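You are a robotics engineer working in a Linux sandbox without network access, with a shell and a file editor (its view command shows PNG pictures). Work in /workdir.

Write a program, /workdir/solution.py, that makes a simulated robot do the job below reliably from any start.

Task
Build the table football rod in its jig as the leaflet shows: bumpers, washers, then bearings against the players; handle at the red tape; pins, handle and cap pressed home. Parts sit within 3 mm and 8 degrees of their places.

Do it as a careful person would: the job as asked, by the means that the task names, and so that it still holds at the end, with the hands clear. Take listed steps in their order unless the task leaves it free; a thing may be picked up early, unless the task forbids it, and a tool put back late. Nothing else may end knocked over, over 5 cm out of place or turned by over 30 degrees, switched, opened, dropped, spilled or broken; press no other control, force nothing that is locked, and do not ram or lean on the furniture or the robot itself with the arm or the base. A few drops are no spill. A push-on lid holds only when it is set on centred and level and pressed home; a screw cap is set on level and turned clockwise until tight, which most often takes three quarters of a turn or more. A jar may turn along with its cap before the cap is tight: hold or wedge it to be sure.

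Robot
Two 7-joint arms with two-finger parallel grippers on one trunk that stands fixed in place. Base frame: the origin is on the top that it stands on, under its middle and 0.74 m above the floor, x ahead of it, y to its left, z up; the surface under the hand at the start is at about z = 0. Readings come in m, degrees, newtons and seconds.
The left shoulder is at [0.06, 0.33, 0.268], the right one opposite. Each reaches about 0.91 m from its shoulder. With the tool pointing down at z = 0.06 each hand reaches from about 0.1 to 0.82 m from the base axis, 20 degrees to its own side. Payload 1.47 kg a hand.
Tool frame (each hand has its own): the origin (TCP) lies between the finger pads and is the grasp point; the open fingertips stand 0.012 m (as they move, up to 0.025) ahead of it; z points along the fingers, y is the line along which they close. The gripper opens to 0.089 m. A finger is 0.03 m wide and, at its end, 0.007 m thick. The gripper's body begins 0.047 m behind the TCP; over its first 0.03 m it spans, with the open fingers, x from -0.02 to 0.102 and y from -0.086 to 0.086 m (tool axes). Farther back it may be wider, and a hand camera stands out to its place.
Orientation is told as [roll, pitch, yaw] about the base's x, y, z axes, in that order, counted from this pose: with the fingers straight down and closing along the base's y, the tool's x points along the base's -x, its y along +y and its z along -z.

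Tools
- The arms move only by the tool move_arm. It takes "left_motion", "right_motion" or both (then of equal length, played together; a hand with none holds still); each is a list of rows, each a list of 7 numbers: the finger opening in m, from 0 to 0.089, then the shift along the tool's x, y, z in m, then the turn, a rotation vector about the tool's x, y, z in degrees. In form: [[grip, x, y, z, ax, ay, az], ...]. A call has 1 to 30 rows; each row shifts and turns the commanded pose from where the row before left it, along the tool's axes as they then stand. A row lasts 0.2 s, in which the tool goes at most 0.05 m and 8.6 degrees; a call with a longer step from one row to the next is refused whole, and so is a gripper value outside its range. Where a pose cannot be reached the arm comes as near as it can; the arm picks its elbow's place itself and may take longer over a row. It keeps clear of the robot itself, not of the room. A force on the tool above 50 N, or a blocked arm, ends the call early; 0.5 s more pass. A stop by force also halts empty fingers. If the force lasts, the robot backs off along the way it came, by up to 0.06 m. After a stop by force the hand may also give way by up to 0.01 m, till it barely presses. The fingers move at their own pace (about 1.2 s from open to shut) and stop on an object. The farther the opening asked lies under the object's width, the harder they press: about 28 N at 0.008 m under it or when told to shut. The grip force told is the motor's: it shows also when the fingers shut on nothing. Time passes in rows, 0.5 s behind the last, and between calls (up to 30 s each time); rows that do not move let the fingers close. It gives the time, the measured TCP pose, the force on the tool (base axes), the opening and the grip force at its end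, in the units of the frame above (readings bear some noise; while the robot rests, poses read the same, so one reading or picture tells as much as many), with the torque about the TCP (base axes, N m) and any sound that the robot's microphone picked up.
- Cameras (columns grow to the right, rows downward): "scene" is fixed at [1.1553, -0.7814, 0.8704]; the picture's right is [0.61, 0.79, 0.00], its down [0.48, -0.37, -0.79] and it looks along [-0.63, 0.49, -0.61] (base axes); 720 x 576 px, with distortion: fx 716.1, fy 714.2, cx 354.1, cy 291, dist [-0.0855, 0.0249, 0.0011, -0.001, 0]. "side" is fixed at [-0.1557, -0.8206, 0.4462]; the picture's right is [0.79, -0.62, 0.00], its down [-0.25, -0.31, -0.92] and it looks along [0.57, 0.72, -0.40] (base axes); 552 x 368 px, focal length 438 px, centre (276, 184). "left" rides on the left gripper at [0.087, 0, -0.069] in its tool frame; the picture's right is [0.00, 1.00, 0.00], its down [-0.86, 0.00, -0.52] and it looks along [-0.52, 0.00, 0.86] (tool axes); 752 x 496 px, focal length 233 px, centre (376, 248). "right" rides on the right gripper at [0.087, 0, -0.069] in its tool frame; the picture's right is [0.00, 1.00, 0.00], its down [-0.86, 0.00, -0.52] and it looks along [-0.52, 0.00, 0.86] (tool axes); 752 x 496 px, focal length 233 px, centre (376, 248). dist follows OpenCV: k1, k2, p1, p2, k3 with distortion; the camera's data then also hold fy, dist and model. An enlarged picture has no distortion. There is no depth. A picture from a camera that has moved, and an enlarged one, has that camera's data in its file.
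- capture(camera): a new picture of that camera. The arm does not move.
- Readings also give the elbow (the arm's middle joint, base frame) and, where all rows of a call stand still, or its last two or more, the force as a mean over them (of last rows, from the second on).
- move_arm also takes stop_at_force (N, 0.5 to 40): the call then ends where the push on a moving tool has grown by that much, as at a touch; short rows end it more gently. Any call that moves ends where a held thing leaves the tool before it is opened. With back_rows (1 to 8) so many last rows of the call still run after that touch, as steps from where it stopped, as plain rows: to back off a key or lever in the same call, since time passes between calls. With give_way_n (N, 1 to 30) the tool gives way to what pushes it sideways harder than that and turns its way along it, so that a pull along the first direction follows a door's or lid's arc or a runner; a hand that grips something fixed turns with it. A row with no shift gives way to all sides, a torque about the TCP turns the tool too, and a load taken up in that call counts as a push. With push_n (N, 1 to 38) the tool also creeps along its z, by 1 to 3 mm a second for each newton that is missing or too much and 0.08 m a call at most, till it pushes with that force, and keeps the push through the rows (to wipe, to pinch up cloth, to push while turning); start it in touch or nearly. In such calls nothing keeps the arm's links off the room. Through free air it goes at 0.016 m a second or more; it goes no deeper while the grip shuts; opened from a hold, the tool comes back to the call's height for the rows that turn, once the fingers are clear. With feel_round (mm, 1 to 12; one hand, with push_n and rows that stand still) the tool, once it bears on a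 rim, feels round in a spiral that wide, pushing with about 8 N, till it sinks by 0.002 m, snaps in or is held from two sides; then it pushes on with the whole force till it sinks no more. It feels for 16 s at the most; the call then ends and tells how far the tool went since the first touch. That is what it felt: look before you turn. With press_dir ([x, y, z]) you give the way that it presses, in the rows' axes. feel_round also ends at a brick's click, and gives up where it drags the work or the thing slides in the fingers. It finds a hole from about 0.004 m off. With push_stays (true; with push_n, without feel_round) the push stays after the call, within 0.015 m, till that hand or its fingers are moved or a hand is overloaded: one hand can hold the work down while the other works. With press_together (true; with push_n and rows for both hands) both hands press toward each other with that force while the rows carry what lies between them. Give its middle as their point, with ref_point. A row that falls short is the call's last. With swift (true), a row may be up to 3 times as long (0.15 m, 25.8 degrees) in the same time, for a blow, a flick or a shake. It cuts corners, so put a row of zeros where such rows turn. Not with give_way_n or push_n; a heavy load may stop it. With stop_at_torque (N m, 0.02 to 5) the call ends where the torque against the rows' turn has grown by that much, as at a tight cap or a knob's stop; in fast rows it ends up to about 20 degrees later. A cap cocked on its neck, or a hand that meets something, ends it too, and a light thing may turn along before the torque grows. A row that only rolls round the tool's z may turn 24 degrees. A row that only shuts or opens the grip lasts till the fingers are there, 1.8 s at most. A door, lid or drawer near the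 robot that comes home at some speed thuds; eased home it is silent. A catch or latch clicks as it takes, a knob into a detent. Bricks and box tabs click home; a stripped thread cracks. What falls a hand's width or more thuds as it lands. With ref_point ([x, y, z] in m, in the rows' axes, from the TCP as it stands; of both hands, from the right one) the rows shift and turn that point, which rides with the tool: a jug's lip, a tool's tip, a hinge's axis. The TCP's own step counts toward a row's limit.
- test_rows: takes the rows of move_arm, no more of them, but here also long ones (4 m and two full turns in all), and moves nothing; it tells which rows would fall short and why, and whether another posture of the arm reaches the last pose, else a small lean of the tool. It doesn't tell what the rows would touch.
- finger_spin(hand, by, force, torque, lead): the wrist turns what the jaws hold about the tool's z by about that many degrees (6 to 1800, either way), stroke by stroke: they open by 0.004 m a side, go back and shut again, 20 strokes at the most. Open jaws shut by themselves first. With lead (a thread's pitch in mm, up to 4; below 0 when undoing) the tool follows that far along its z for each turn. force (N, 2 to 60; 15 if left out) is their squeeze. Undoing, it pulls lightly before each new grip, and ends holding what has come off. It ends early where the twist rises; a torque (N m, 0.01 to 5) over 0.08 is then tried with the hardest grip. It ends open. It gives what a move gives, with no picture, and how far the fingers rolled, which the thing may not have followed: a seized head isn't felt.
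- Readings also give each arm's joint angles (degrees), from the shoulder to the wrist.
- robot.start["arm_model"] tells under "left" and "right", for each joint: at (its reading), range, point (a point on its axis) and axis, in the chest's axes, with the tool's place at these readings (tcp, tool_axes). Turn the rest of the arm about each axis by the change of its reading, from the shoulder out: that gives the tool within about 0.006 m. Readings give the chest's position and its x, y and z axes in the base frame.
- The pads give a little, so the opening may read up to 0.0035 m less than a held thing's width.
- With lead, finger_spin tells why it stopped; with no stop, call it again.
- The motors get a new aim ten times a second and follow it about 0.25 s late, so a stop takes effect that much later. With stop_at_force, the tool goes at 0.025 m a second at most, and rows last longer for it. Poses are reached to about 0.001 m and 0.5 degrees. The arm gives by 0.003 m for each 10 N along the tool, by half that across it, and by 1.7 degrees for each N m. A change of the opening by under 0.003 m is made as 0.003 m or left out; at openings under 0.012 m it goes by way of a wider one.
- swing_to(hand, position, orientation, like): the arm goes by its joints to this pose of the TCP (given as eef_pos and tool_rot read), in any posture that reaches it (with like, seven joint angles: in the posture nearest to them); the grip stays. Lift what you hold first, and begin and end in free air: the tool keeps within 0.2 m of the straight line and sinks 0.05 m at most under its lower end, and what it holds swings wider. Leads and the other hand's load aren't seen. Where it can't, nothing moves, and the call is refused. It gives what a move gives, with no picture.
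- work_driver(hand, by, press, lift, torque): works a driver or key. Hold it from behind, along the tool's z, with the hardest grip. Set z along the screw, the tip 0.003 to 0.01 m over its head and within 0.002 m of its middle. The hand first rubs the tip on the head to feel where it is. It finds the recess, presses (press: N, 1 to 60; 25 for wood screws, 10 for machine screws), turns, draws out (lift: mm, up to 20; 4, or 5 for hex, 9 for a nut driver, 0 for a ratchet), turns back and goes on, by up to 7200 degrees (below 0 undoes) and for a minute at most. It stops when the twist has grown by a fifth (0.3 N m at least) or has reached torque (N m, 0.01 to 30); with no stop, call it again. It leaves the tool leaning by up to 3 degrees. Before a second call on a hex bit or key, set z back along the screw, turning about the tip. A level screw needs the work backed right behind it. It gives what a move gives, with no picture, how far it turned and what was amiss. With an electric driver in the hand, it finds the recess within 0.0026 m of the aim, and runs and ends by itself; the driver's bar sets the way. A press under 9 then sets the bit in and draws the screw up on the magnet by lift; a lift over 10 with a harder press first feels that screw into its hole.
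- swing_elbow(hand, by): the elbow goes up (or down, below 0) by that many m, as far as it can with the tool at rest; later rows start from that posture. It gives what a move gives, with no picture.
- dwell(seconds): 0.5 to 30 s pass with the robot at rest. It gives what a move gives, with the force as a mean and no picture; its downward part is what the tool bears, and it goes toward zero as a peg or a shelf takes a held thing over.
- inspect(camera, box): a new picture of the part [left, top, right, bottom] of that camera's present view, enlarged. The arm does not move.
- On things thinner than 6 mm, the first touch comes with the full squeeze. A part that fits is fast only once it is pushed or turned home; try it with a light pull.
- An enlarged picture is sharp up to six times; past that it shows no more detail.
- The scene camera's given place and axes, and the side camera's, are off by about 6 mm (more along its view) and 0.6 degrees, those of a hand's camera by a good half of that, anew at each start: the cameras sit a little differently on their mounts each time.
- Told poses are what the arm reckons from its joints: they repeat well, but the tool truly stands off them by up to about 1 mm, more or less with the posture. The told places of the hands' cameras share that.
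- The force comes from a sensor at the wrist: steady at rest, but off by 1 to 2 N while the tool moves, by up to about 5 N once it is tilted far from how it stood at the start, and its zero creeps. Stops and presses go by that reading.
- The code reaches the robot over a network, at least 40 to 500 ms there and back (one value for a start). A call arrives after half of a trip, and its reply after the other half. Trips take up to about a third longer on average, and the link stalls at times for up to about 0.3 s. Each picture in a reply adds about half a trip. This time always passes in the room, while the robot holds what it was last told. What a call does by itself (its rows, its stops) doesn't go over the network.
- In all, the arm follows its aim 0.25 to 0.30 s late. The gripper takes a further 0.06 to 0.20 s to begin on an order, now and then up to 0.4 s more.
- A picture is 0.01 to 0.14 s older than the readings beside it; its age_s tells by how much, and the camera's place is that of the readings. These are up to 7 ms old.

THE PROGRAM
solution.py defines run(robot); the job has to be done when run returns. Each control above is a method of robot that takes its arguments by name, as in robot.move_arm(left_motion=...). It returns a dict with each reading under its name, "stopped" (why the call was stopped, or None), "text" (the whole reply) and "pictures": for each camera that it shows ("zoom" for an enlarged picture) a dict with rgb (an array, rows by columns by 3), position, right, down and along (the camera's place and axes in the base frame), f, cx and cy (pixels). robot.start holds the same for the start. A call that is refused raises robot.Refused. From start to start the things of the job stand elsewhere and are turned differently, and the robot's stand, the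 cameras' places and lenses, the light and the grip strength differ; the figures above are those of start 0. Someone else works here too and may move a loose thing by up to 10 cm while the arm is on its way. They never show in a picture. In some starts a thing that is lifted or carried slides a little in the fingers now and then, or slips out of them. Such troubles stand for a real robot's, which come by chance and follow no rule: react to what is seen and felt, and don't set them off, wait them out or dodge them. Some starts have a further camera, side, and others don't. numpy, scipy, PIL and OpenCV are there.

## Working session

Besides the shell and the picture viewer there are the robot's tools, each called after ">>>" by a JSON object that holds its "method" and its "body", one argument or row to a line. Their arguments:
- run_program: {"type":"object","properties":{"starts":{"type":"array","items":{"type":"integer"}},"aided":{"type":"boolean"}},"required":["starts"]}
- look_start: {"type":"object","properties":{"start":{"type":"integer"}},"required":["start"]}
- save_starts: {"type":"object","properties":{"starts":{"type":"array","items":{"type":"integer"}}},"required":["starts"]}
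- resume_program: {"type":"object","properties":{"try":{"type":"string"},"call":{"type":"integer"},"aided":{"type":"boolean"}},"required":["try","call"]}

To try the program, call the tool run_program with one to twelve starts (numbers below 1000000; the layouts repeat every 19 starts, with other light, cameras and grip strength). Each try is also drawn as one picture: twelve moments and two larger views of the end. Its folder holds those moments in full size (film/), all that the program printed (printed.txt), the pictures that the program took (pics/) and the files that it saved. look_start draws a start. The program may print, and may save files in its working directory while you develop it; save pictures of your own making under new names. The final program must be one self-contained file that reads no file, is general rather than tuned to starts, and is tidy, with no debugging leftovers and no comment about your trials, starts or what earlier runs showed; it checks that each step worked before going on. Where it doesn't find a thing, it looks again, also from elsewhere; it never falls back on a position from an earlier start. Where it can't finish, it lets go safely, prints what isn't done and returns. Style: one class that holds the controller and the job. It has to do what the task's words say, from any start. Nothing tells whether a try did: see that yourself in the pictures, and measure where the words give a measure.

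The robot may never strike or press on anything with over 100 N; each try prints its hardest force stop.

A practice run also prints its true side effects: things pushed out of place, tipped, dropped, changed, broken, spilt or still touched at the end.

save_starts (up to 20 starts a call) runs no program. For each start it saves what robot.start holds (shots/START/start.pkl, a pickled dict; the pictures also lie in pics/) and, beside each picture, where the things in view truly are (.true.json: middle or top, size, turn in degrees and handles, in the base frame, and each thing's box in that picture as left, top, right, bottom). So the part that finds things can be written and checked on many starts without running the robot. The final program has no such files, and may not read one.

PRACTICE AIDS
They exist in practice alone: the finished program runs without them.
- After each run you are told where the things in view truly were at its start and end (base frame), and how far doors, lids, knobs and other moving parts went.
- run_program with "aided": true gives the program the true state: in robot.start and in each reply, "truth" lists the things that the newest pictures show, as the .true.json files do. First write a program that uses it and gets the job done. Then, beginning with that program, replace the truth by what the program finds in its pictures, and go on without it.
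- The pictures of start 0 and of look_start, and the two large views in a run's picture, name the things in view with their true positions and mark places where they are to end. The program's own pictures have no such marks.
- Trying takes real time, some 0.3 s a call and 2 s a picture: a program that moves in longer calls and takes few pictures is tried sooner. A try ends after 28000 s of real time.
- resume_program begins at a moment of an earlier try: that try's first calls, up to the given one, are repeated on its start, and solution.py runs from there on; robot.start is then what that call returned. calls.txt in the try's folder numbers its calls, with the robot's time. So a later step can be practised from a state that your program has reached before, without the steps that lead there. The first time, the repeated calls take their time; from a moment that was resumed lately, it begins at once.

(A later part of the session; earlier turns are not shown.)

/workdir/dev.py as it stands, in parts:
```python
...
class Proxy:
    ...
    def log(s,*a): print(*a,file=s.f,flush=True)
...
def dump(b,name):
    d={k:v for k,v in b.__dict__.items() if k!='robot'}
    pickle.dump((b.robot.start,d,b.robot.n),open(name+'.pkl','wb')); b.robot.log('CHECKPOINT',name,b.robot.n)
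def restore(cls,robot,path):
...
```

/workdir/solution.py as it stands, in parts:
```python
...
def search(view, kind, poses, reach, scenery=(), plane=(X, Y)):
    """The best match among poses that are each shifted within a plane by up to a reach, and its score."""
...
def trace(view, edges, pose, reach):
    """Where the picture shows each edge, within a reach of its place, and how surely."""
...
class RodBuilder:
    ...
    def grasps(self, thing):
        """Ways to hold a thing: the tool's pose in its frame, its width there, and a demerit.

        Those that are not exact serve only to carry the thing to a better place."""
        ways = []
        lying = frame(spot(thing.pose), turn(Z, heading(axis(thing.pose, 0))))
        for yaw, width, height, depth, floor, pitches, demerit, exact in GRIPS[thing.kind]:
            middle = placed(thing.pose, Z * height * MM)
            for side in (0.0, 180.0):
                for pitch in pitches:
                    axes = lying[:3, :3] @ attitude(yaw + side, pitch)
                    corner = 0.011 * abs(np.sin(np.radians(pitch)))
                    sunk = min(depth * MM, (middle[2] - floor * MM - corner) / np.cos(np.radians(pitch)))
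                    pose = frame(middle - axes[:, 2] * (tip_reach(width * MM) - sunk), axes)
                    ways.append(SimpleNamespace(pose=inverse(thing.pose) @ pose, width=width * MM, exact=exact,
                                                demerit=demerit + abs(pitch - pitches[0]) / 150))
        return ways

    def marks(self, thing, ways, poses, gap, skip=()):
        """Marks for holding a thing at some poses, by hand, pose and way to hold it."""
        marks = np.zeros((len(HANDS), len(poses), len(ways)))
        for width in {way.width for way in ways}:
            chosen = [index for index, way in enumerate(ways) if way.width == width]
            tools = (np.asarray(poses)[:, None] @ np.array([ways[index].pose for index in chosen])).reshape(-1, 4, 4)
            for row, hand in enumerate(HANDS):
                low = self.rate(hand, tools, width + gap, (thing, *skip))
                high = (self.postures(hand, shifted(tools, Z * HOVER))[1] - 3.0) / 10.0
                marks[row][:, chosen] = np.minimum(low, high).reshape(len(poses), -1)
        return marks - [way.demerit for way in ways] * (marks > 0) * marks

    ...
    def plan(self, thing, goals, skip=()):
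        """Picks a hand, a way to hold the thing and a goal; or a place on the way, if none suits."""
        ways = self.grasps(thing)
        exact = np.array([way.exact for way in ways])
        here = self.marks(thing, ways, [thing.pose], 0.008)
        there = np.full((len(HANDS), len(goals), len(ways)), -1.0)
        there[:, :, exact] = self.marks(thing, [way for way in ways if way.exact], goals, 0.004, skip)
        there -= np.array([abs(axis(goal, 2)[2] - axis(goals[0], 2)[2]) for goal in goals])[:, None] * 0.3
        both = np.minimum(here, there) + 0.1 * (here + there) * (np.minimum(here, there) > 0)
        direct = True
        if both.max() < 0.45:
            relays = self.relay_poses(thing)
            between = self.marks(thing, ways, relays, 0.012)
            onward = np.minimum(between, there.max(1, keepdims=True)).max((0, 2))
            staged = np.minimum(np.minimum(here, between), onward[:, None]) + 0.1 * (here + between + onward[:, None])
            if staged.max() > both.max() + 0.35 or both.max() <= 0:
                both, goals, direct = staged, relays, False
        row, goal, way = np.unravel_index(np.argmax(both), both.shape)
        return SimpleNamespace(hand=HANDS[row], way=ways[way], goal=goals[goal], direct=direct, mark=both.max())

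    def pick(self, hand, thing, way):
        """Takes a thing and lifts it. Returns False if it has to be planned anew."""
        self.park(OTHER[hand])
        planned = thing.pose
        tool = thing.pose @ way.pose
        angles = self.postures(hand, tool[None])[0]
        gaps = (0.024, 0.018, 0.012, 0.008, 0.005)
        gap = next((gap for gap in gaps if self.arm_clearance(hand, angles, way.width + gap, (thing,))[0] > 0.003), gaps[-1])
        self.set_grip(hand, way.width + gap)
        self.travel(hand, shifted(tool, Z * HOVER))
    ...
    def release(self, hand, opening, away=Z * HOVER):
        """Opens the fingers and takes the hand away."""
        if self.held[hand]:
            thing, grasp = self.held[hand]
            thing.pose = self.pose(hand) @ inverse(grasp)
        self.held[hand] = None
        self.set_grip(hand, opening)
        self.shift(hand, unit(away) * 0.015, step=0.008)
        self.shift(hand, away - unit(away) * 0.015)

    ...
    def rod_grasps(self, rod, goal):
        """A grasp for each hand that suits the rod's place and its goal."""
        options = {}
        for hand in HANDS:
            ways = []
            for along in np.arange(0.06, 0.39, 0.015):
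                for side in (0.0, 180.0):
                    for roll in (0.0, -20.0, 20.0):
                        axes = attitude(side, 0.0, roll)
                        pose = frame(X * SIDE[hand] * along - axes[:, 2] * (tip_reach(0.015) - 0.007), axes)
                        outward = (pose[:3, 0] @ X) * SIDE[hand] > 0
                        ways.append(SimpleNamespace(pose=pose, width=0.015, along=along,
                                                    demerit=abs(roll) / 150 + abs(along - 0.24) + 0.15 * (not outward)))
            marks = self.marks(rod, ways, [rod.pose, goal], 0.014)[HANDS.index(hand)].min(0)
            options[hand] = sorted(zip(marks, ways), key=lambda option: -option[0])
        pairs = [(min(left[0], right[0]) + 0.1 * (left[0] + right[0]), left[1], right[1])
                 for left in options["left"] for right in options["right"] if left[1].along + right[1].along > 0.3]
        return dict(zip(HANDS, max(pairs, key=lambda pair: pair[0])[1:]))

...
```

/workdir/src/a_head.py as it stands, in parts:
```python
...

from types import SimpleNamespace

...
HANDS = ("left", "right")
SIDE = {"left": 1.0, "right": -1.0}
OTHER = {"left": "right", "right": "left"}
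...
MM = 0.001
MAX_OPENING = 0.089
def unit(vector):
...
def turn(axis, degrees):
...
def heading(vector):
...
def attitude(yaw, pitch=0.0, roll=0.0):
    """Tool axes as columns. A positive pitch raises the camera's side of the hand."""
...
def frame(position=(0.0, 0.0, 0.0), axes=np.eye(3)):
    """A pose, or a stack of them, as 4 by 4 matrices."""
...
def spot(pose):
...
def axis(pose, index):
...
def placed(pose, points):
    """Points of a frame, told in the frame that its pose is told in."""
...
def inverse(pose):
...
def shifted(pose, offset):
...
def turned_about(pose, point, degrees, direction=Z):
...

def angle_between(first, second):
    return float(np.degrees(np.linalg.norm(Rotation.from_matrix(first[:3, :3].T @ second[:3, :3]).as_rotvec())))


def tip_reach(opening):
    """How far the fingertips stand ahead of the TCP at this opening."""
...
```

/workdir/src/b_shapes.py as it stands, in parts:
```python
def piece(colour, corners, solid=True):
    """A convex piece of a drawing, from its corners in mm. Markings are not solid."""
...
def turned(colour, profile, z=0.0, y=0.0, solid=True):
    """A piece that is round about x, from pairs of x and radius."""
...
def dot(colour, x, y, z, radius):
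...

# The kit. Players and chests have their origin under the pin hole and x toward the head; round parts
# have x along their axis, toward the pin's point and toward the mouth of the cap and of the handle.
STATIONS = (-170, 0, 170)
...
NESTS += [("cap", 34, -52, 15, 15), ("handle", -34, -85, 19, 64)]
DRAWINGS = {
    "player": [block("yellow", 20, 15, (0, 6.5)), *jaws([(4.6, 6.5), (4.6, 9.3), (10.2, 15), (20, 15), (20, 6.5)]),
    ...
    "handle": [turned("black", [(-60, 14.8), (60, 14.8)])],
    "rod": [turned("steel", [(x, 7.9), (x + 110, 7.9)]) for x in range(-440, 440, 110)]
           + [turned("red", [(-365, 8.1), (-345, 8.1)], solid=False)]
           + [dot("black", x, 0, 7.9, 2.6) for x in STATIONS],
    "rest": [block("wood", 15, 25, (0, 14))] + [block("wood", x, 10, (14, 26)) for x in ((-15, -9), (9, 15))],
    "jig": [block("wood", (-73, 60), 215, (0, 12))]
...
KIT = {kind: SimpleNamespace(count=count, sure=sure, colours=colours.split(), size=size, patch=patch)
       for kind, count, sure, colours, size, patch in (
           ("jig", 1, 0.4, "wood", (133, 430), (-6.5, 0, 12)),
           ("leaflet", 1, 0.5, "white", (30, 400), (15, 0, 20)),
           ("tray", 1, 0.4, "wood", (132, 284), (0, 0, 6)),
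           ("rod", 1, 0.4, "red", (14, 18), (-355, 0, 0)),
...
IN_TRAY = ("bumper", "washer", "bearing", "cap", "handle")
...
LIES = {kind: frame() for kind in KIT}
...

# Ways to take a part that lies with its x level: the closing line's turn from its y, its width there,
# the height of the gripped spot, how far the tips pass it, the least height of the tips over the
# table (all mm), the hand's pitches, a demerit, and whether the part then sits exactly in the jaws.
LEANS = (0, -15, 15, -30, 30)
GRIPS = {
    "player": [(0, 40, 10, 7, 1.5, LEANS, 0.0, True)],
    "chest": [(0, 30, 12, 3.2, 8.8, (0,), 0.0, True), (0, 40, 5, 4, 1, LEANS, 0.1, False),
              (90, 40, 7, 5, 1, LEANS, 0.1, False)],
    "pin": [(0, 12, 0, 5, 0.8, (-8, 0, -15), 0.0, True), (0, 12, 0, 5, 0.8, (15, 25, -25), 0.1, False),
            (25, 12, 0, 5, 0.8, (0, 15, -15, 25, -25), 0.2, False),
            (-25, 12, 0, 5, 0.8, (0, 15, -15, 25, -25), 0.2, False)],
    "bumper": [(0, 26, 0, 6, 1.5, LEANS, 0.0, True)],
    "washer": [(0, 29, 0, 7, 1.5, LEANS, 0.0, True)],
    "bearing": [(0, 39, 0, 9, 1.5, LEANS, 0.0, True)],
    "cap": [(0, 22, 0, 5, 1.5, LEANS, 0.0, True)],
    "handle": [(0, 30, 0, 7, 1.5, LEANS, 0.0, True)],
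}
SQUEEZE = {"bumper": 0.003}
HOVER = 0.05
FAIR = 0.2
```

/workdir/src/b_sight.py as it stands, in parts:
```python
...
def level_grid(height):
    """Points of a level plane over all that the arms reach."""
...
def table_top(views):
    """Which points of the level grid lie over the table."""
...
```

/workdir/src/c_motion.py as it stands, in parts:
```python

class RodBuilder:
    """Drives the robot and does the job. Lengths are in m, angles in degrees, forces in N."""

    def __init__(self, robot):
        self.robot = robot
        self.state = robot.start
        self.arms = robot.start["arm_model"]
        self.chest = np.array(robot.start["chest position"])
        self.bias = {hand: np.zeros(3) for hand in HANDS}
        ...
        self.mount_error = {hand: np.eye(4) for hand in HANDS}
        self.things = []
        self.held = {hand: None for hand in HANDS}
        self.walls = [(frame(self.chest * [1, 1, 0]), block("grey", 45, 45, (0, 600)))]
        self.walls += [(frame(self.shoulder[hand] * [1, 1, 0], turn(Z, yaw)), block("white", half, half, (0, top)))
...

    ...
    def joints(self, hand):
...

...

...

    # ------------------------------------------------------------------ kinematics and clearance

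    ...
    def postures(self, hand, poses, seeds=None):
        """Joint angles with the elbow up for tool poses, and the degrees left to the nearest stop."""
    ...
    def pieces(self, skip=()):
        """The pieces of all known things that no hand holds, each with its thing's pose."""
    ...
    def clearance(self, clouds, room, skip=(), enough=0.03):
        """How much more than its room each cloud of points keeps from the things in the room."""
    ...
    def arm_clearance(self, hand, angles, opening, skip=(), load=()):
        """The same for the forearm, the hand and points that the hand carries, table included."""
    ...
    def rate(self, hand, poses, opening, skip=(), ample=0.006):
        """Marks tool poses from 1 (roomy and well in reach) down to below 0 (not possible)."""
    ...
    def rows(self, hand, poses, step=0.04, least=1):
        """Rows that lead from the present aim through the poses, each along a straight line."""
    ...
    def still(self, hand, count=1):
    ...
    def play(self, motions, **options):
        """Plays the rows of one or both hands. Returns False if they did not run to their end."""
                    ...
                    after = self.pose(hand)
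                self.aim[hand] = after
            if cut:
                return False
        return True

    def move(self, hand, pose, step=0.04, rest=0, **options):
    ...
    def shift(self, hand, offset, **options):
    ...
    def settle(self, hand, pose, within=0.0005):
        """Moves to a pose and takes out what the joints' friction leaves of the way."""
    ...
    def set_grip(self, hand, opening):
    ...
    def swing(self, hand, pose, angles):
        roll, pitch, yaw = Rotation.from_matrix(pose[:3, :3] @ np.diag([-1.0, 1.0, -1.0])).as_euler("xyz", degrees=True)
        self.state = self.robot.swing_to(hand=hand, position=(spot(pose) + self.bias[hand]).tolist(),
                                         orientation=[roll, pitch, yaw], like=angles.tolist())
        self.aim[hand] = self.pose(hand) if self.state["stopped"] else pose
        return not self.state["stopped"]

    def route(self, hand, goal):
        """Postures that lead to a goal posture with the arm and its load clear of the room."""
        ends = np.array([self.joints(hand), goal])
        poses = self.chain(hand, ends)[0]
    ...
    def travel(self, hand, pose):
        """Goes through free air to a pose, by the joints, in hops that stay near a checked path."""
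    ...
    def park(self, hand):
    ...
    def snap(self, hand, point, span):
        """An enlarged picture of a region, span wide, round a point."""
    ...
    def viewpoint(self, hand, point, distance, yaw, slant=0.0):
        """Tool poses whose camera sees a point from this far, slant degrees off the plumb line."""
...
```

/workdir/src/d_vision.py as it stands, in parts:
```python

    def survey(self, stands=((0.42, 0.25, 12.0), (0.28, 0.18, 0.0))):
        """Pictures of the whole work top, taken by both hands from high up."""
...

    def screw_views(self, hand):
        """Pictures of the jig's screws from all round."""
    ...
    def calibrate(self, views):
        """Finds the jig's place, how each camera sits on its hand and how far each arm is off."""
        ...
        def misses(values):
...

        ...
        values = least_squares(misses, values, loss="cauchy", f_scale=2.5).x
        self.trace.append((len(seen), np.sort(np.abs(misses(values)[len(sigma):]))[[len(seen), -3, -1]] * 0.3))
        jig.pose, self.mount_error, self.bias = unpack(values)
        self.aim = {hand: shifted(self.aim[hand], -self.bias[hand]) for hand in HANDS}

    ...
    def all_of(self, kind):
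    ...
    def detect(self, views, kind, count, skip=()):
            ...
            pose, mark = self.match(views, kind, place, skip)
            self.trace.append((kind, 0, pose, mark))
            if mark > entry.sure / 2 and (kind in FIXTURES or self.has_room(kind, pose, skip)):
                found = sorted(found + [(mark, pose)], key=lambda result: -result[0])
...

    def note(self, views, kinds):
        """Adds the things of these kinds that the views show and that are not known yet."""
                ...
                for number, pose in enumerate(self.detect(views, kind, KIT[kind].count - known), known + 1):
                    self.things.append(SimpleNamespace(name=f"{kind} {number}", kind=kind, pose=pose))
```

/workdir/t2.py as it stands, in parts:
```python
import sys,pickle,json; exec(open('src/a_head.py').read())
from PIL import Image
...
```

```bash
cd /workdir && python3 - <<'E'
s=open('src/b_shapes.py').read()
s=s.replace('''    "rod": [turned("steel", [(x, 7.9), (x + 110, 7.9)]) for x in range(-440, 440, 110)]
           + [turned("red", [(-365, 8.1), (-345, 8.1)], solid=False)]
           + [dot("black", x, 0, 7.9, 2.6) for x in STATIONS],
''','''    "rod": [turned("steel", [(x, 7.9), (x + 110, 7.9)]) for x in range(-440, 440, 110)] + MARKINGS,
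    "markings": MARKINGS,
''').replace('''DRAWINGS = {''','''MARKINGS = [turned("red", [(-365, 8.1), (-345, 8.1)], solid=False)] + [dot("black", x, 0, 8, 2.6) for x in STATIONS]
DRAWINGS = {''')
a=s.index('# Ways to take a part'); b=s.index('SQUEEZE')
s=s[:a]+'''# Ways to take a part that lies with its x level: the closing line's turn from its y, its width there,
# the height of the gripped spot, how far the tips pass it, the least height of the tips over the
# table (all mm), the hand's pitches, how far off the pad's middle the spot may be, and a demerit.
# A part sits exactly in the jaws only in the way without demerit; the others serve to fetch it out.
LEANS = (0, -15, 15, -30, 30)
GRIPS = {
    "player": [(0, 40, 10, 7, 1.5, LEANS, 0, 0.0)],
    "chest": [(0, 30, 12, 3.2, 8.8, (0,), 0, 0.0), (0, 40, 5, 4, 1, LEANS, 8, 0.1), (90, 40, 7, 5, 1, LEANS, 8, 0.1)],
    "pin": [(0, 12, 0, 5, 0.8, (-8, 0, -15), 0, 0.0), (0, 12, 0, 3.5, 0.8, LEANS, 8, 0.1),
            (25, 12, 0, 4, 0.8, LEANS, 8, 0.2), (-25, 12, 0, 4, 0.8, LEANS, 8, 0.2),
            (90, 8.4, 4.4, 1.8, 8.8, (0, -10, 10, -20, 20), 9, 0.3)],
    "bumper": [(0, 26, 0, 6, 1.5, LEANS, 0, 0.0)],
    "washer": [(0, 29, 0, 7, 1.5, LEANS, 0, 0.0)],
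    "bearing": [(0, 39, 0, 9, 1.5, LEANS, 0, 0.0)],
    "cap": [(0, 22, 0, 5, 1.5, LEANS, 0, 0.0)],
    "handle": [(0, 30, 0, 7, 1.5, LEANS, 0, 0.0)],
}
'''+s[b:]
s+='''
# Places in the jig and on the rod (m): heights over the table, and distances from the rod's middle.
PLAYER_FLOOR, ROD_HEIGHT, CHEST_TOP = 0.030, 0.046, 0.060
ROD_END = 0.440
SEATS = {"bumper": 0.201, "washer": 0.2145, "bearing": 0.231, "cap": 0.433, "handle": 0.425}
FINGER_EDGE = 0.015
'''
s=s.replace('''# The kit. Players''','''def extent(kind):
    """The middle of a thing in its own frame, and the radius round it."""
    corners = np.concatenate([part.corners for part in DRAWINGS[kind]])
    middle = (corners.min(0) + corners.max(0)) / 2
    return middle, float(np.linalg.norm(corners - middle, axis=1).max())


# The kit. Players''')
open('src/b_shapes.py','w').write(s)

s=open('src/a_head.py').read()
s=s.replace('''def angle_between(''','''def level_axes(pose):
    return turn(Z, heading(axis(pose, 0)))


def angle_between(''')
open('src/a_head.py','w').write(s)

s=open('src/c_motion.py').read()
s=s.replace('''class RodBuilder:''','''class Lost(Exception):
    """A thing has left the fingers. Its argument is that thing."""


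class RodBuilder:''')
s=s.replace('''        self.things = []
''','''        self.things = []
        self.table = None
''')
s=s.replace('''    # ------------------------------------------------------------------ kinematics''','''    def held_pose(self, hand):
        return self.pose(hand) @ inverse(self.held[hand][1])

    def mind_hold(self):
        """Fingers that reach the opening asked for hold nothing."""
        for hand in HANDS:
            if self.held[hand] and self.width(hand) < self.opening[hand] + 0.0007:
                thing = self.held[hand][0]
                thing.pose, self.held[hand] = self.held_pose(hand), None
                raise Lost(thing)

    # ------------------------------------------------------------------ kinematics''')
s=s.replace('''                self.aim[hand] = after
            if cut:''','''                self.aim[hand] = after
            self.mind_hold()
            if cut:''')
s=s.replace('''        self.state = self.robot.swing_to(hand=hand, position=(spot(pose) + self.bias[hand]).tolist(),
                                         orientation=[roll, pitch, yaw], like=angles.tolist())
        self.aim[hand] = self.pose(hand) if self.state["stopped"] else pose
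''','''        try:
            self.state = self.robot.swing_to(hand=hand, position=(spot(pose) + self.bias[hand]).tolist(),
                                             orientation=[roll, pitch, yaw], like=angles.tolist())
        except self.robot.Refused:
            return self.move(hand, pose)
        self.aim[hand] = self.pose(hand) if self.state["stopped"] else pose
        self.mind_hold()
''')
s+='''
    def visit(self, point, distance, yaws=range(0, 360, 30), slants=(0.0, 15.0, 30.0)):
        """Brings the camera of the hand that suits best over a point. Returns that hand."""
        options = []
        for hand in HANDS:
            poses = np.array([self.viewpoint(hand, point, distance, yaw, slant) for slant in slants for yaw in yaws])
            effort = np.abs(self.postures(hand, poses)[0] - self.joints(hand)).max(1)
            marks = self.rate(hand, poses, self.opening[hand], ample=0.02) - effort / 1000
            marks -= np.repeat(np.arange(len(slants)), len(yaws)) * 0.1
            options.append((marks.max(), hand, poses[marks.argmax()]))
        mark, hand, pose = max(options, key=lambda option: option[0])
        if mark < -0.4:
            return None
        self.park(OTHER[hand])
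        self.travel(hand, pose)
        return hand
'''
open('src/c_motion.py','w').write(s)

s=open('src/d_vision.py').read()
s=s.replace('''        self.trace.append((len(seen), np.sort(np.abs(misses(values)[len(sigma):]))[[len(seen), -3, -1]] * 0.3))
''','').replace('''            self.trace.append((kind, 0, pose, mark))
''','')
s=s.replace('kind=kind, pose=pose))','kind=kind, pose=pose, fitted=False))')
s+='''
    def sweep(self):
        """Closer pictures of the whole work top, piece by piece."""
        views = []
        for index, aside in enumerate(np.arange(-0.45, 0.46, 0.18)):
            for ahead in (0.16, 0.36, 0.52)[::1 if index % 2 else -1]:
                point = np.array([ahead, aside, 0.0])
                hand = self.visit(point, 0.26)
                if hand:
                    views.append(self.snap(hand, point, 0.3))
        return views

    def take_stock(self):
        """Finds the jig, calibrates the cameras on it, and finds everything else."""
        views = self.survey()
        self.table = table_top(views)
        self.note(views, ["jig"])
        if not self.things:
            views += self.survey(OTHER_STANDS)
            self.note(views, ["jig"])
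        if not self.things:
            raise Trouble("the jig was not found")
        self.calibrate([view for hand in HANDS for view in self.screw_views(hand)])
        for view in views:
            view.pose = shifted(view.pose @ self.mount_error[view.hand], -self.bias[view.hand])
        self.note(views, KIT)
        for look in (lambda: self.survey(OTHER_STANDS), self.sweep):
            if self.missing():
                self.note(look(), KIT)
        if self.missing():
            raise Trouble("not found: " + ", ".join(self.missing()))

    def missing(self):
        return [kind for kind in KIT if kind not in ("pin block", "rest", "dish") and len(self.all_of(kind)) < KIT[kind].count]

    def find_again(self, thing):
        """Looks all over for a thing that is not where it was."""
        for look in (self.survey, lambda: self.survey(OTHER_STANDS), self.sweep):
            for pose in self.detect(look(), thing.kind, 1, [thing]):
                self.update(thing, pose)
                return
        raise Trouble(f"the {thing.kind} was not found again")

    def update(self, thing, pose):
        """A cap or handle looks alike from both ends, so it is taken to point about as before."""
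        if thing.kind in IN_TRAY and axis(pose, 0) @ axis(thing.pose, 0) < 0:
            pose = turned_about(pose, spot(pose), 180.0)
        thing.pose = pose

    # ------------------------------------------------------------------ close looks

    def measure(self, view, thing, spread, turns=(0.0,), reach=0.009):
        """Corrects a thing's pose by a close view. Returns False if it is not about where it should be."""
        middle, radius = extent(thing.kind)
        middle = placed(thing.pose, middle)
        scenery = self.scenery(middle, radius + 0.04, [thing])
        scenery += [(self.held_pose(hand), part) for hand in HANDS if self.held[hand]
                    for part in DRAWINGS[self.held[hand][0].kind]]
        axes = level_axes(thing.pose)
        plane = axes[:, 0], axes[:, 1] * (spread[1] >= spread[0] / 2)
        pose = search(view, thing.kind, turned_about(thing.pose, middle, np.array(turns)), reach, scenery, plane)[0]
        pose, mark = fit([view], thing.kind, pose, spread, scenery, axes, 0.002)
        if mark > 0.6 * KIT[thing.kind].sure:
            thing.pose = pose
        return mark > 0.6 * KIT[thing.kind].sure

    def look_at(self, hand, thing, spread, turns=(0.0,), reach=0.009):
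        middle, radius = extent(thing.kind)
        return self.measure(self.snap(hand, placed(thing.pose, middle), 2 * radius + 0.035), thing, spread, turns, reach)

    def look_in_hand(self, hand, toward=None):
        """Measures how the held thing sits in the fingers. Returns the view, which may take in a point too."""
        thing, tool, pose = self.held[hand][0], self.pose(hand), self.held_pose(hand)
        middle, radius = extent(thing.kind)
        middle = placed(pose, middle)
        toward = middle if toward is None else toward
        view = self.snap(hand, (middle + toward) / 2, 2 * radius + 0.025 + np.linalg.norm(toward - middle) / 2)
        scenery = self.scenery(middle, radius + 0.1)
        pinch = placed(tool, Z * (tip_reach(self.width(hand)) - 0.005))
        firm = fit([view], thing.kind, pose, (0.7, 0.3, 0.7, 0.3, 1.5, 0.7), scenery, tool[:3, :3], 0.002)
        trials = turned_about(pose, pinch, np.array([0.0, -7.0, 7.0, -14.0, 14.0, -24.0, 24.0]), axis(tool, 1))
        slid = search(view, thing.kind, trials, 0.009, scenery, (Z, np.zeros(3)))[0]
        slid = fit([view], thing.kind, slid, (2, 0.3, 3, 0.3, 6, 1), scenery, tool[:3, :3], 0.003)
        self.held[hand] = thing, inverse(slid[0] if slid[1] > firm[1] + 0.08 else firm[0]) @ tool
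        return view
'''
s=s.replace('def survey(self, stands=((0.42, 0.25, 12.0), (0.28, 0.18, 0.0))):','def survey(self, stands=STANDS):')
open('src/d_vision.py','w').write(s)
s=open('src/b_shapes.py').read()
s+='''
# Where the hands stand to look over the table: how far ahead, how far to their sides, and their pitch.
STANDS = ((0.42, 0.25, 12.0), (0.28, 0.18, 0.0))
OTHER_STANDS = ((0.34, 0.14, 12.0), (0.42, 0.42, 12.0), (0.26, 0.34, 0.0))
'''
open('src/b_shapes.py','w').write(s)
E
cat > src/e_handling.py <<'E'

    # ------------------------------------------------------------------ taking and setting down

    def grasps(self, thing):
        """Ways to hold a thing: the tool's pose in its frame, its width there, and a demerit."""
        ways = []
        for yaw, width, height, depth, floor, pitches, aside, demerit in GRIPS[thing.kind]:
            middle = spot(thing.pose) + Z * height * MM
            for side, pitch, offset in product((0.0, 180.0), pitches, {0, -aside, aside}):
                axes = level_axes(thing.pose) @ attitude(yaw + side, pitch)
                pose = frame(middle - axes @ [offset * MM, 0.0, tip_reach(width * MM) - depth * MM], axes)
                corners = [(x, 0.0, tip_reach(width * MM) - z) for x, z in FINGERTIP]
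                lift = max(0.0, self.ground(middle) + floor * MM - placed(pose, corners)[:, 2].min())
                if lift < 0.7 * depth * MM:
                    ways.append(SimpleNamespace(
                        pose=inverse(thing.pose) @ shifted(pose, Z * lift), width=width * MM, exact=not demerit,
                        demerit=demerit + abs(pitch - pitches[0]) / 150 + abs(offset) / 100))
        return ways

    def marks(self, thing, ways, poses, gap, skip=()):
        """Marks for holding a thing at some poses, by hand, pose and way to hold it."""
        marks = np.zeros((len(HANDS), len(poses), len(ways)))
        for width in {way.width for way in ways}:
            chosen = [index for index, way in enumerate(ways) if way.width == width]
            tools = (np.asarray(poses)[:, None] @ np.array([ways[index].pose for index in chosen])).reshape(-1, 4, 4)
            for row, hand in enumerate(HANDS):
                low = self.rate(hand, tools, width + gap, (thing, *skip))
                high = (self.postures(hand, shifted(tools, Z * HOVER))[1] - 3.0) / 10.0
                marks[row][:, chosen] = np.minimum(low, high).reshape(len(poses), -1)
        return marks - [way.demerit for way in ways] * (marks > 0) * marks

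    def open_places(self, thing):
        """Poses on open table, away from where the rod is to go, at which a thing can be put down."""
        ground = level_grid(0.012)[70:250:10, 150:-150:10].reshape(-1, 3)
        free = np.minimum(self.clearance(ground[:, None], 0.0, (thing,), enough=0.1),
                          np.abs(placed(inverse(self.all_of("jig")[0].pose), ground)[:, 0]) - 0.02)
        merit = np.minimum(free - extent(thing.kind)[1], 0.045) - 0.03 * np.abs(ground[:, 1])
        poses = []
        for _ in range(3):
            place = ground[merit.argmax()] * [1, 1, 0]
            merit[np.linalg.norm(ground - place, axis=1) < 0.15] = -1.0
            centred = shifted(LIES[thing.kind], -extent(thing.kind)[0] * [1, 1, 0])
            poses += list(frame(place, turn(Z, np.arange(0.0, 360.0, 30.0))) @ centred)
        return np.array(poses)

    def plan(self, thing, goals, skip=(), aside=False):
        """Picks a hand, a way to hold the thing and a goal; or a place on the way, if none suits."""
        def best(ways, here, there, goals, direct):
            both = np.minimum(here, there) + 0.1 * (here + there) * (np.minimum(here, there) > 0)
            row, goal, way = np.unravel_index(np.argmax(both), both.shape)
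            return SimpleNamespace(thing=thing, hand=HANDS[row], way=ways[way], goal=goals[goal], direct=direct,
                                   mark=both.max())

        ways = self.grasps(thing)
        here = self.marks(thing, ways, [thing.pose], 0.005)
        exact = [way for way in ways if way.exact]
        there = self.marks(thing, exact, goals, 0.004, skip)
        there -= np.abs(axis(goals, 2)[:, 2] - axis(goals[0], 2)[2])[:, None] * 0.3
        direct = best(exact, here[:, :, :len(exact)], there, goals, True)
        if direct.mark > 0.5 and not aside:
            return direct
        places = self.open_places(thing)
        onward = np.minimum(self.marks(thing, exact, places, 0.012), there.max(1, keepdims=True)).max((0, 2))
        chosen = np.argsort(-here.max((0, 1)))[:8]
        ways = [ways[index] for index in chosen]
        down = np.minimum(self.marks(thing, ways, places, 0.008), onward[:, None])
        staged = best(ways, here[:, :, chosen], down, places, False)
        return staged if aside or direct.mark <= 0 or staged.mark > 1.3 * direct.mark + 0.15 else direct

    def pick(self, hand, thing, way):
        """Takes a thing and lifts it. Returns False if it has to be planned anew."""
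        self.park(OTHER[hand])
        planned = thing.pose
        angles = self.postures(hand, (planned @ way.pose)[None])[0]
        gaps = (0.02, 0.014, 0.009, 0.005)
        gap = next((gap for gap in gaps if self.arm_clearance(hand, angles, way.width + gap, (thing,))[0] > 0.003), gaps[-1])
        self.set_grip(hand, max(way.width + gap, 0.024))
        self.travel(hand, shifted(planned @ way.pose, Z * HOVER))
        turns = [0.0, -8.0, 8.0] + ([180.0, 172.0, 188.0] if thing.kind == "pin" else [])
        if not self.look_at(hand, thing, (3, 3, 0, 0, 0, 6), turns):
            self.find_again(thing)
            return False
        tool = thing.pose @ way.pose
        if angle_between(thing.pose, planned) > 15 or self.rate(hand, tool[None], way.width + gap, (thing,))[0] <= 0:
            return False
        self.opening[hand] = way.width + gap
        self.settle(hand, shifted(tool, Z * 0.03))
        self.shift(hand, -Z * 0.012, step=0.006, stop_at_force=6.0)
        self.settle(hand, shifted(tool, Z * 0.018))
        self.shift(hand, -Z * 0.018, step=0.003, rest=1, stop_at_force=5.0)
        if spot(self.pose(hand))[2] > spot(tool)[2] + 0.002:
            self.shift(hand, Z * HOVER)
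            return False
        self.settle(hand, tool)
        self.set_grip(hand, way.width - SQUEEZE.get(thing.kind, 0.008))
        if abs(self.width(hand) - way.width) > 0.0045:
            self.release(hand, way.width + gap)
            return False
        self.held[hand] = thing, inverse(thing.pose) @ shifted(tool, (spot(self.pose(hand)) - spot(tool)) * Z)
        self.shift(hand, Z * 0.012, step=0.006)
        self.shift(hand, Z * (HOVER - 0.012), step=0.02)
        return True

    def release(self, hand, opening, away=Z * HOVER):
        """Opens the fingers and takes the hand away."""
        if self.held[hand]:
            self.held[hand][0].pose = self.held_pose(hand)
        self.held[hand] = None
        self.set_grip(hand, opening)
        self.shift(hand, unit(away) * 0.015, step=0.008)
        self.shift(hand, away - unit(away) * 0.015)

    def carry(self, hand, pose, toward=None):
        """Brings the held thing to a pose in free air and sees how it then sits in the fingers."""
        if not self.travel(hand, pose @ self.held[hand][1]):
            self.travel(hand, pose @ self.held[hand][1])
        return self.look_in_hand(hand, toward)

    def bring(self, hand, pose):
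        self.settle(hand, pose @ self.held[hand][1])

    def feel_down(self, hand, goal, force=3.0):
        """Lowers the held thing to a goal's height, or till it touches. Returns how far above it it stays."""
        def above():
            return spot(self.held_pose(hand))[2] - spot(goal)[2]

        self.shift(hand, -Z * (above() + 0.002), step=0.0015, rest=1, stop_at_force=force)
        return above()

    def put_down(self, hand, pose):
        """Sets the held thing on the table."""
        thing = self.held[hand][0]
        self.carry(hand, shifted(pose, Z * HOVER))
        self.bring(hand, shifted(pose, Z * 0.012))
        self.feel_down(hand, pose, 2.0)
        self.release(hand, self.width(hand) + 0.012)
        thing.pose = pose

    def fetch(self, kind, goals, skip=()):
        """Gets a loose thing of a kind into a hand that can bring it to one of the goals."""
        for _ in range(8):
            plans = [self.plan(thing, goals, skip) for thing in self.all_of(kind) if not thing.fitted]
            plan = max(plans, key=lambda plan: plan.mark + 0.5 * plan.direct * (plan.mark > 0.2))
            if plan.mark <= 0:
                break
            if self.pick(plan.hand, plan.thing, plan.way):
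                if plan.direct:
                    return plan.hand, plan.thing, plan.goal
                self.put_down(plan.hand, plan.goal)
        raise Trouble(f"a {kind} could not be taken")
E
cat > src/f_job.py <<'E'

    # ------------------------------------------------------------------ players, rod and chests

    def station(self, index, height):
        """The pose over one of the jig's three pockets."""
        return self.all_of("jig")[0].pose @ frame([0.0, STATIONS[index] * MM, height])

    def fitted_at(self, kind, index):
        return min((thing for thing in self.all_of(kind) if thing.fitted),
                   key=lambda thing: np.linalg.norm(spot(thing.pose) - spot(self.station(index, ROD_HEIGHT))))

    def sits(self, hand, thing, goal):
        """Whether a thing that the hand has just let go of is seen to sit at its goal."""
        thing.pose = goal
        if not self.look_at(hand, thing, (2, 2, 0.5, 1.5, 1.5, 2), reach=0.0045):
            self.find_again(thing)
            return False
        thing.fitted = np.linalg.norm(spot(thing.pose) - spot(goal)) < 0.0028 and angle_between(thing.pose, goal) < 6.0
        return thing.fitted

    def fit_player(self, index):
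        goal = self.station(index, PLAYER_FLOOR)
        hand, player, _ = self.fetch("player", goal[None])
        self.carry(hand, shifted(goal, Z * HOVER))
        self.bring(hand, shifted(goal, Z * 0.009))
        if self.feel_down(hand, goal) > 0.002:
            self.play({hand: self.still(hand, 2)}, push_n=6.0, feel_round=4.0)
        self.release(hand, 0.052)
        return self.sits(hand, player, goal)

    def groove_line(self, rod):
        """The rod's pose in the players' grooves, with its holes up and over theirs."""
        points = np.array([spot(self.fitted_at("player", index).pose) for index in range(3)])
        along = (points[2] - points[0]) * np.sign((points[2] - points[0]) @ axis(rod.pose, 0))
        return frame([*points.mean(0)[:2], ROD_HEIGHT], turn(Z, heading(along)))

    def clear_line(self):
        """Moves a loose part aside that the rod would shut in. Returns True when there is none left."""
        rod = self.all_of("rod")[0]
        for thing in self.all_of("chest") + self.all_of("pin"):
            ways, resting = self.grasps(thing), rod.pose
            now = self.marks(thing, ways, [thing.pose], 0.005).max()
            rod.pose = self.groove_line(rod)
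            later = self.marks(thing, ways, [thing.pose], 0.005).max()
            rod.pose = resting
            if later < min(0.45, 0.8 * now) and now > 0:
                plan = self.plan(thing, *self.goals(thing.kind, 1), aside=True)
                if self.pick(plan.hand, thing, plan.way):
                    self.put_down(plan.hand, plan.goal)
                return False
        return True

    def rod_grasps(self, rod, goal):
        """A grasp for each hand that suits the rod's place and its goal."""
        options = {}
        for hand in HANDS:
            end, ways = SIDE[hand] * np.sign(axis(rod.pose, 0)[1]), []
            for along, side, roll in product(np.arange(0.06, 0.39, 0.015), (0.0, 180.0), (0.0, -20.0, 20.0)):
                axes = attitude(side, 0.0, roll)
                pose = frame(X * end * along - axes[:, 2] * (tip_reach(0.015) - 0.007), axes)
                demerit = abs(roll) / 150 + abs(along - 0.24) + 0.15 * (axes[0, 0] * end < 0)
                ways.append(SimpleNamespace(pose=pose, width=0.015, along=along, demerit=demerit))
            marks = self.marks(rod, ways, [rod.pose, goal], 0.014)[HANDS.index(hand)].min(0)
            options[hand] = list(zip(marks, ways))
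        pairs = [(min(left[0], right[0]) + 0.1 * (left[0] + right[0]), left[1].pose, right[1].pose)
                 for left in options["left"] for right in options["right"] if left[1].along + right[1].along > 0.3]
        mark, *grasps = max(pairs, key=lambda pair: pair[0])
        if mark <= 0:
            raise Trouble("the rod is out of reach")
        return dict(zip(HANDS, grasps))

    def move_both(self, poses, step=0.02, rest=0, **options):
        count = max(len(self.rows(hand, [poses[hand]], step)) for hand in HANDS)
        return self.play({hand: self.rows(hand, [poses[hand]], step, count) + self.still(hand, rest) for hand in HANDS},
                         **options)

    def shift_both(self, offset, **options):
        return self.move_both({hand: shifted(self.aim[hand], offset) for hand in HANDS}, **options)

    def grip_both(self, opening):
        self.opening = {hand: opening for hand in HANDS}
        self.play({hand: self.still(hand) for hand in HANDS})

    def measure_rod(self, rod, points):
        """Corrects the rod's place along its axis and its roll by its tape and holes."""
        views = []
        for point in points:
            hand = self.visit(point, 0.17, (90.0, 270.0), (15.0, 0.0, 30.0))
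            views.append(self.snap(hand, point, 0.13))
            for player in self.all_of("player"):
                if np.linalg.norm(spot(player.pose) - point) < 0.03:
                    self.measure(views[-1], player, (1.5, 1.5, 0.2, 0.5, 0.5, 1.5), reach=0.003)
        if rod.fitted:
            line = self.groove_line(rod)
            rod.pose = shifted(line, axis(line, 0) * ((spot(rod.pose) - spot(line)) @ axis(line, 0)))
        results = []
        for roll, slide in product((0.0, -20.0, 20.0), (0.0, -0.004, 0.004)):
            pose = rod.pose @ frame(X * slide, turn(X, roll))
            scenery = self.pieces([rod]) + [(pose, part) for part in DRAWINGS["rod"] if part.solid]
            spread = (3, 0.2, 0.2, 10, 0, 0.05) if rod.fitted else (3, 0.7, 0.2, 10, 0, 0.1)
            results.append(fit(views, "markings", pose, spread, scenery, level_axes(pose)))
        pose, mark = max(results, key=lambda result: result[1])
        if mark > FAIR:
            rod.pose = pose
        return mark > FAIR

    def lay_rod(self):
        rod = self.all_of("rod")[0]
        if not rod.fitted and not self.measure_rod(rod, placed(rod.pose, [X * -0.355, X * -0.17, X * 0.17])):
            self.find_again(rod)
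            return False
        goal = self.groove_line(rod)
        grasps = self.rod_grasps(rod, goal)
        for hand in HANDS:
            self.park(hand)
        self.grip_both(0.029)
        for hand in HANDS:
            self.travel(hand, shifted(rod.pose @ grasps[hand], Z * HOVER))
        for hand in HANDS:
            self.settle(hand, shifted(rod.pose @ grasps[hand], Z * 0.02))
            self.shift(hand, -Z * 0.02, step=0.005, stop_at_force=6.0)
            self.settle(hand, rod.pose @ grasps[hand])
        self.grip_both(0.007)
        self.held = {hand: (rod, grasps[hand]) for hand in HANDS}
        height = ROD_HEIGHT + (0.008 if rod.fitted else 0.034)
        self.shift_both(Z * (height - spot(rod.pose)[2]), step=0.01)
        self.move_both({hand: shifted(goal, Z * (height - ROD_HEIGHT)) @ grasps[hand] for hand in HANDS}, step=0.015)
        self.shift_both(Z * (ROD_HEIGHT + 0.008 - height), step=0.01, rest=2)
        for _ in range(3):
            self.shift_both(np.mean([spot(goal) - spot(self.held_pose(hand)) for hand in HANDS], 0) * [0.6, 0.6, 0.0])
        self.shift_both(-Z * 0.010, step=0.001, rest=1, stop_at_force=3.0)
        self.held = {hand: None for hand in HANDS}
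        self.grip_both(0.029)
        self.shift_both(Z * HOVER)
        rod.pose, rod.fitted = goal, True
        if not self.measure_rod(rod, [spot(self.station(index, ROD_HEIGHT)) for index in (2, 1, 0)]):
            return False
        goal = self.groove_line(rod)
        return np.linalg.norm(spot(rod.pose) - spot(goal)) < 0.0008 and angle_between(rod.pose, goal) < 5.0

    def hole(self, index):
        """The place of the rod's hole at a station, on its axis."""
        holes = placed(self.all_of("rod")[0].pose, np.outer(STATIONS, X) * MM)
        return holes[np.linalg.norm(holes - spot(self.station(index, ROD_HEIGHT)), axis=1).argmin()]

    def goals(self, kind, index):
        """The poses in which a chest or a pin is held at a station, and the things that it may touch there."""
        if kind == "chest":
            goal = frame([*self.hole(index)[:2], ROD_HEIGHT], self.station(index, 0.0)[:3, :3])
            return goal[None], self.all_of("rod") + self.all_of("player")
        upright = turn(Z, np.arange(0.0, 360.0, 15.0)) @ turn(Y, 90.0)
        return frame([*self.hole(index)[:2], CHEST_TOP + 0.028], upright), ()

    def fit_chest(self, index):
        hand, chest, goal = self.fetch("chest", *self.goals("chest", index))
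        self.carry(hand, shifted(goal, Z * HOVER))
        for toward_head in (0.0015, 0.003, 0.0):
            self.bring(hand, shifted(goal, Z * 0.014 + axis(goal, 0) * toward_head))
            if self.feel_down(hand, shifted(goal, Z * 0.0055)) < 0.0:
                self.shift(hand, (spot(goal) - spot(self.held_pose(hand))) * [1, 1, 0], rest=1)
                if self.feel_down(hand, goal) < 0.0015:
                    break
        self.release(hand, 0.04)
        return self.sits(hand, chest, goal)

    # ------------------------------------------------------------------ pins

    def fit_pin(self, index):
        chest = self.fitted_at("chest", index)
        hand, pin, goal = self.fetch("pin", *self.goals("pin", index))
        touching = frame([*spot(chest.pose)[:2], CHEST_TOP + DRAWINGS["pin"][1].high[0]], goal[:3, :3])
        self.carry(hand, shifted(touching, Z * 0.04))
        self.bring(hand, shifted(touching, Z * 0.010))
        view = self.look_in_hand(hand, spot(chest.pose) + Z * 0.014)
        self.measure(view, chest, (1.5, 1.5, 0.3, 0.5, 0.5, 1.0), reach=0.003)
        touching = frame([*placed(chest.pose, Z * 0.014)[:2], spot(touching)[2]], goal[:3, :3])
        ahead = unit(axis(self.pose(hand), 2) * [1, 1, 0])
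        for forward, sideways in PECKS:
            self.bring(hand, shifted(touching, Z * 0.003 + (ahead * forward + np.cross(Z, ahead) * sideways) * MM))
            if self.feel_down(hand, shifted(touching, -Z * 0.012), 3.0) < 0.0085:
                break
            self.shift(hand, Z * 0.003)
        else:
            self.shift(hand, Z * HOVER)
            self.put_down(hand, self.plan_down(hand))
            return False
        self.release(hand, 0.024, -axis(self.aim[hand], 2) * 0.04)
        self.shift(hand, Z * 0.05)
        pin.pose = frame([*spot(touching)[:2], CHEST_TOP + 0.004], goal[:3, :3])
        pin.fitted = self.press_pin(pin)
        if not pin.fitted:
            self.find_again(pin)
        return pin.fitted

    def plan_down(self, hand):
        """The best open place for the thing that a hand holds."""
        thing, grasp = self.held[hand]
        places = self.open_places(thing)
        return places[self.rate(hand, places @ grasp, self.opening[hand] + 0.02).argmax()]

    def press_pin(self, pin):
        """Presses a pin that stands in its hole home with the shut fingers."""
        top = spot(pin.pose) + Z * 0.004
        tools = frame(top + Z * tip_reach(0.0), np.array([attitude(yaw) for yaw in range(0, 360, 45)]))
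        hand, tool = self.handiest([tools, shifted(tools, Z * HOVER)], 0.0, [pin])
        self.set_grip(hand, 0.0)
        self.travel(hand, shifted(tool, Z * HOVER))
        self.settle(hand, shifted(tool, Z * 0.034))
        self.shift(hand, -Z * 0.036, step=0.002, stop_at_force=4.0)
        self.shift(hand, -Z * (spot(self.pose(hand))[2] - spot(tool)[2] + 0.014), step=0.001, stop_at_force=PRESS)
        pressed = spot(self.pose(hand))[2] - spot(tool)[2]
        self.shift(hand, Z * HOVER, rest=1)
        self.set_grip(hand, 0.04)
        return abs(pressed) < 0.004 and self.look_at(hand, pin, (1, 1, 1, 0, 0, 0), reach=0.003)

    def handiest(self, stages, opening, skip):
        """The hand, and the first pose of the series, that suit best all along; the other hand is parked."""
        options = []
        for hand in HANDS:
            effort = np.abs(self.postures(hand, stages[0])[0] - self.joints(hand)).max(1)
            reach = np.linalg.norm(spot(stages[0]) - self.shoulder[hand], axis=1)
            marks = np.min([self.rate(hand, poses, opening, skip) for poses in stages], 0) - effort / 1000 - reach
            options.append((marks.max(), hand, stages[0][marks.argmax()]))
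        _, hand, pose = max(options, key=lambda option: option[0])
        self.park(OTHER[hand])
        return hand, pose

    # ------------------------------------------------------------------ parts that go over the rod's ends

    def on_rod(self, end, distance):
        """The pose on the rod's axis at a distance toward an end, with x inward and z up."""
        rod = self.all_of("rod")[0].pose
        return frame(placed(rod, X * end * distance), turn(Z, heading(-end * axis(rod, 0))))

    def along_rod(self, end, pose):
        return end * placed(inverse(self.all_of("rod")[0].pose), spot(pose))[0]

    def thread(self, kind, end):
        """Takes a part and sets it onto an end of the rod. Returns the part, or None if it did not go on."""
        half = max(part.high[0] for part in DRAWINGS[kind])
        start = self.on_rod(end, ROD_END + half + 0.004)
        inward = axis(start, 0)
        goals = start @ frame(axes=turn(X, np.array([0.0, -20.0, 20.0])))
        hand, thing, goal = self.fetch(kind, goals, self.all_of("rod"))
        self.carry(hand, shifted(goal, Z * HOVER))
        self.bring(hand, shifted(goal, Z * 0.025 - inward * 0.006))
        self.bring(hand, shifted(goal, -inward * 0.006))
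        self.look_in_hand(hand)

        def depth():
            return ROD_END + half - self.along_rod(end, self.held_pose(hand))

        for aside, up in PECKS:
            self.bring(hand, shifted(goal, (np.cross(Z, inward) * up + Z * aside) * 1.5 * MM))
            self.shift(hand, inward * 0.012, step=0.001, stop_at_force=3.0)
            if depth() > 0.004:
                break
            self.shift(hand, -inward * 0.004)
        else:
            self.shift(hand, -inward * 0.004)
            self.shift(hand, Z * HOVER)
            self.put_down(hand, self.plan_down(hand))
            thing.pose = turned_about(thing.pose, spot(thing.pose), 180.0)
            return None
        self.shift(hand, inward * (THREAD[kind] - depth()), step=0.003, stop_at_force=6.0)
        self.release(hand, self.width(hand) + 0.012)
        thing.pose = self.on_rod(end, self.along_rod(end, thing.pose))
        return thing

    def push_home(self, thing, end):
        """Pushes a part along the rod with the fingers' edges. Returns how far short of its seat it stays."""
        half = max(part.high[0] for part in DRAWINGS[thing.kind])
        opening, force = (0.0, PRESS) if thing.kind in ("cap", "handle") else (0.021, 5.0)
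        first, last = self.along_rod(end, thing.pose) + half + FINGER_EDGE + 0.008, SEATS[thing.kind] + half + FINGER_EDGE
        forks = frame(Z * (tip_reach(opening) - 0.009), np.array([attitude(0.0), attitude(180.0)]))
        stages = [self.on_rod(end, distance) @ forks for distance in (first, (first + last) / 2, last + 0.01)]
        hand, tool = self.handiest(stages, opening, [thing] + self.all_of("rod"))
        inward = axis(self.on_rod(end, 0.0), 0)

        def short():
            return self.along_rod(end, self.pose(hand)) - last

        self.set_grip(hand, max(opening, 0.0))
        self.travel(hand, shifted(tool, Z * HOVER))
        self.settle(hand, shifted(tool, Z * 0.025))
        self.shift(hand, -Z * 0.025, step=0.005, stop_at_force=5.0)
        self.settle(hand, tool)
        if short() > 0.012:
            self.shift(hand, inward * (short() - 0.008), step=0.01, stop_at_force=5.0)
        self.shift(hand, inward * (short() + 0.003 + force * 0.0004), step=0.001, stop_at_force=force)
        left = short()
        thing.pose = self.on_rod(end, SEATS[thing.kind] + max(left, 0.0))
        self.shift(hand, -inward * (0.004 + force * 0.0003), step=0.005)
        self.shift(hand, Z * HOVER)
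        return hand, left

    def fit_on_end(self, kind, end):
        on = [thing for thing in self.all_of(kind) if not thing.fitted
              and np.linalg.norm(placed(inverse(self.all_of("rod")[0].pose), spot(thing.pose))[1:]) < 0.005]
        thing = on[0] if on else self.thread(kind, end)
        if thing is None:
            return False
        hand, left = self.push_home(thing, end)
        self.set_grip(hand, 0.05)
        if not self.look_at(hand, thing, (3, 0.5, 0.3, 0, 0.5, 0.5)):
            self.find_again(thing)
            return False
        thing.fitted = self.along_rod(end, thing.pose) - SEATS[kind] < 0.002
        return thing.fitted

    # ------------------------------------------------------------------ the job

    def steps(self):
        """The leaflet's steps: what each is called, its method and the method's arguments."""
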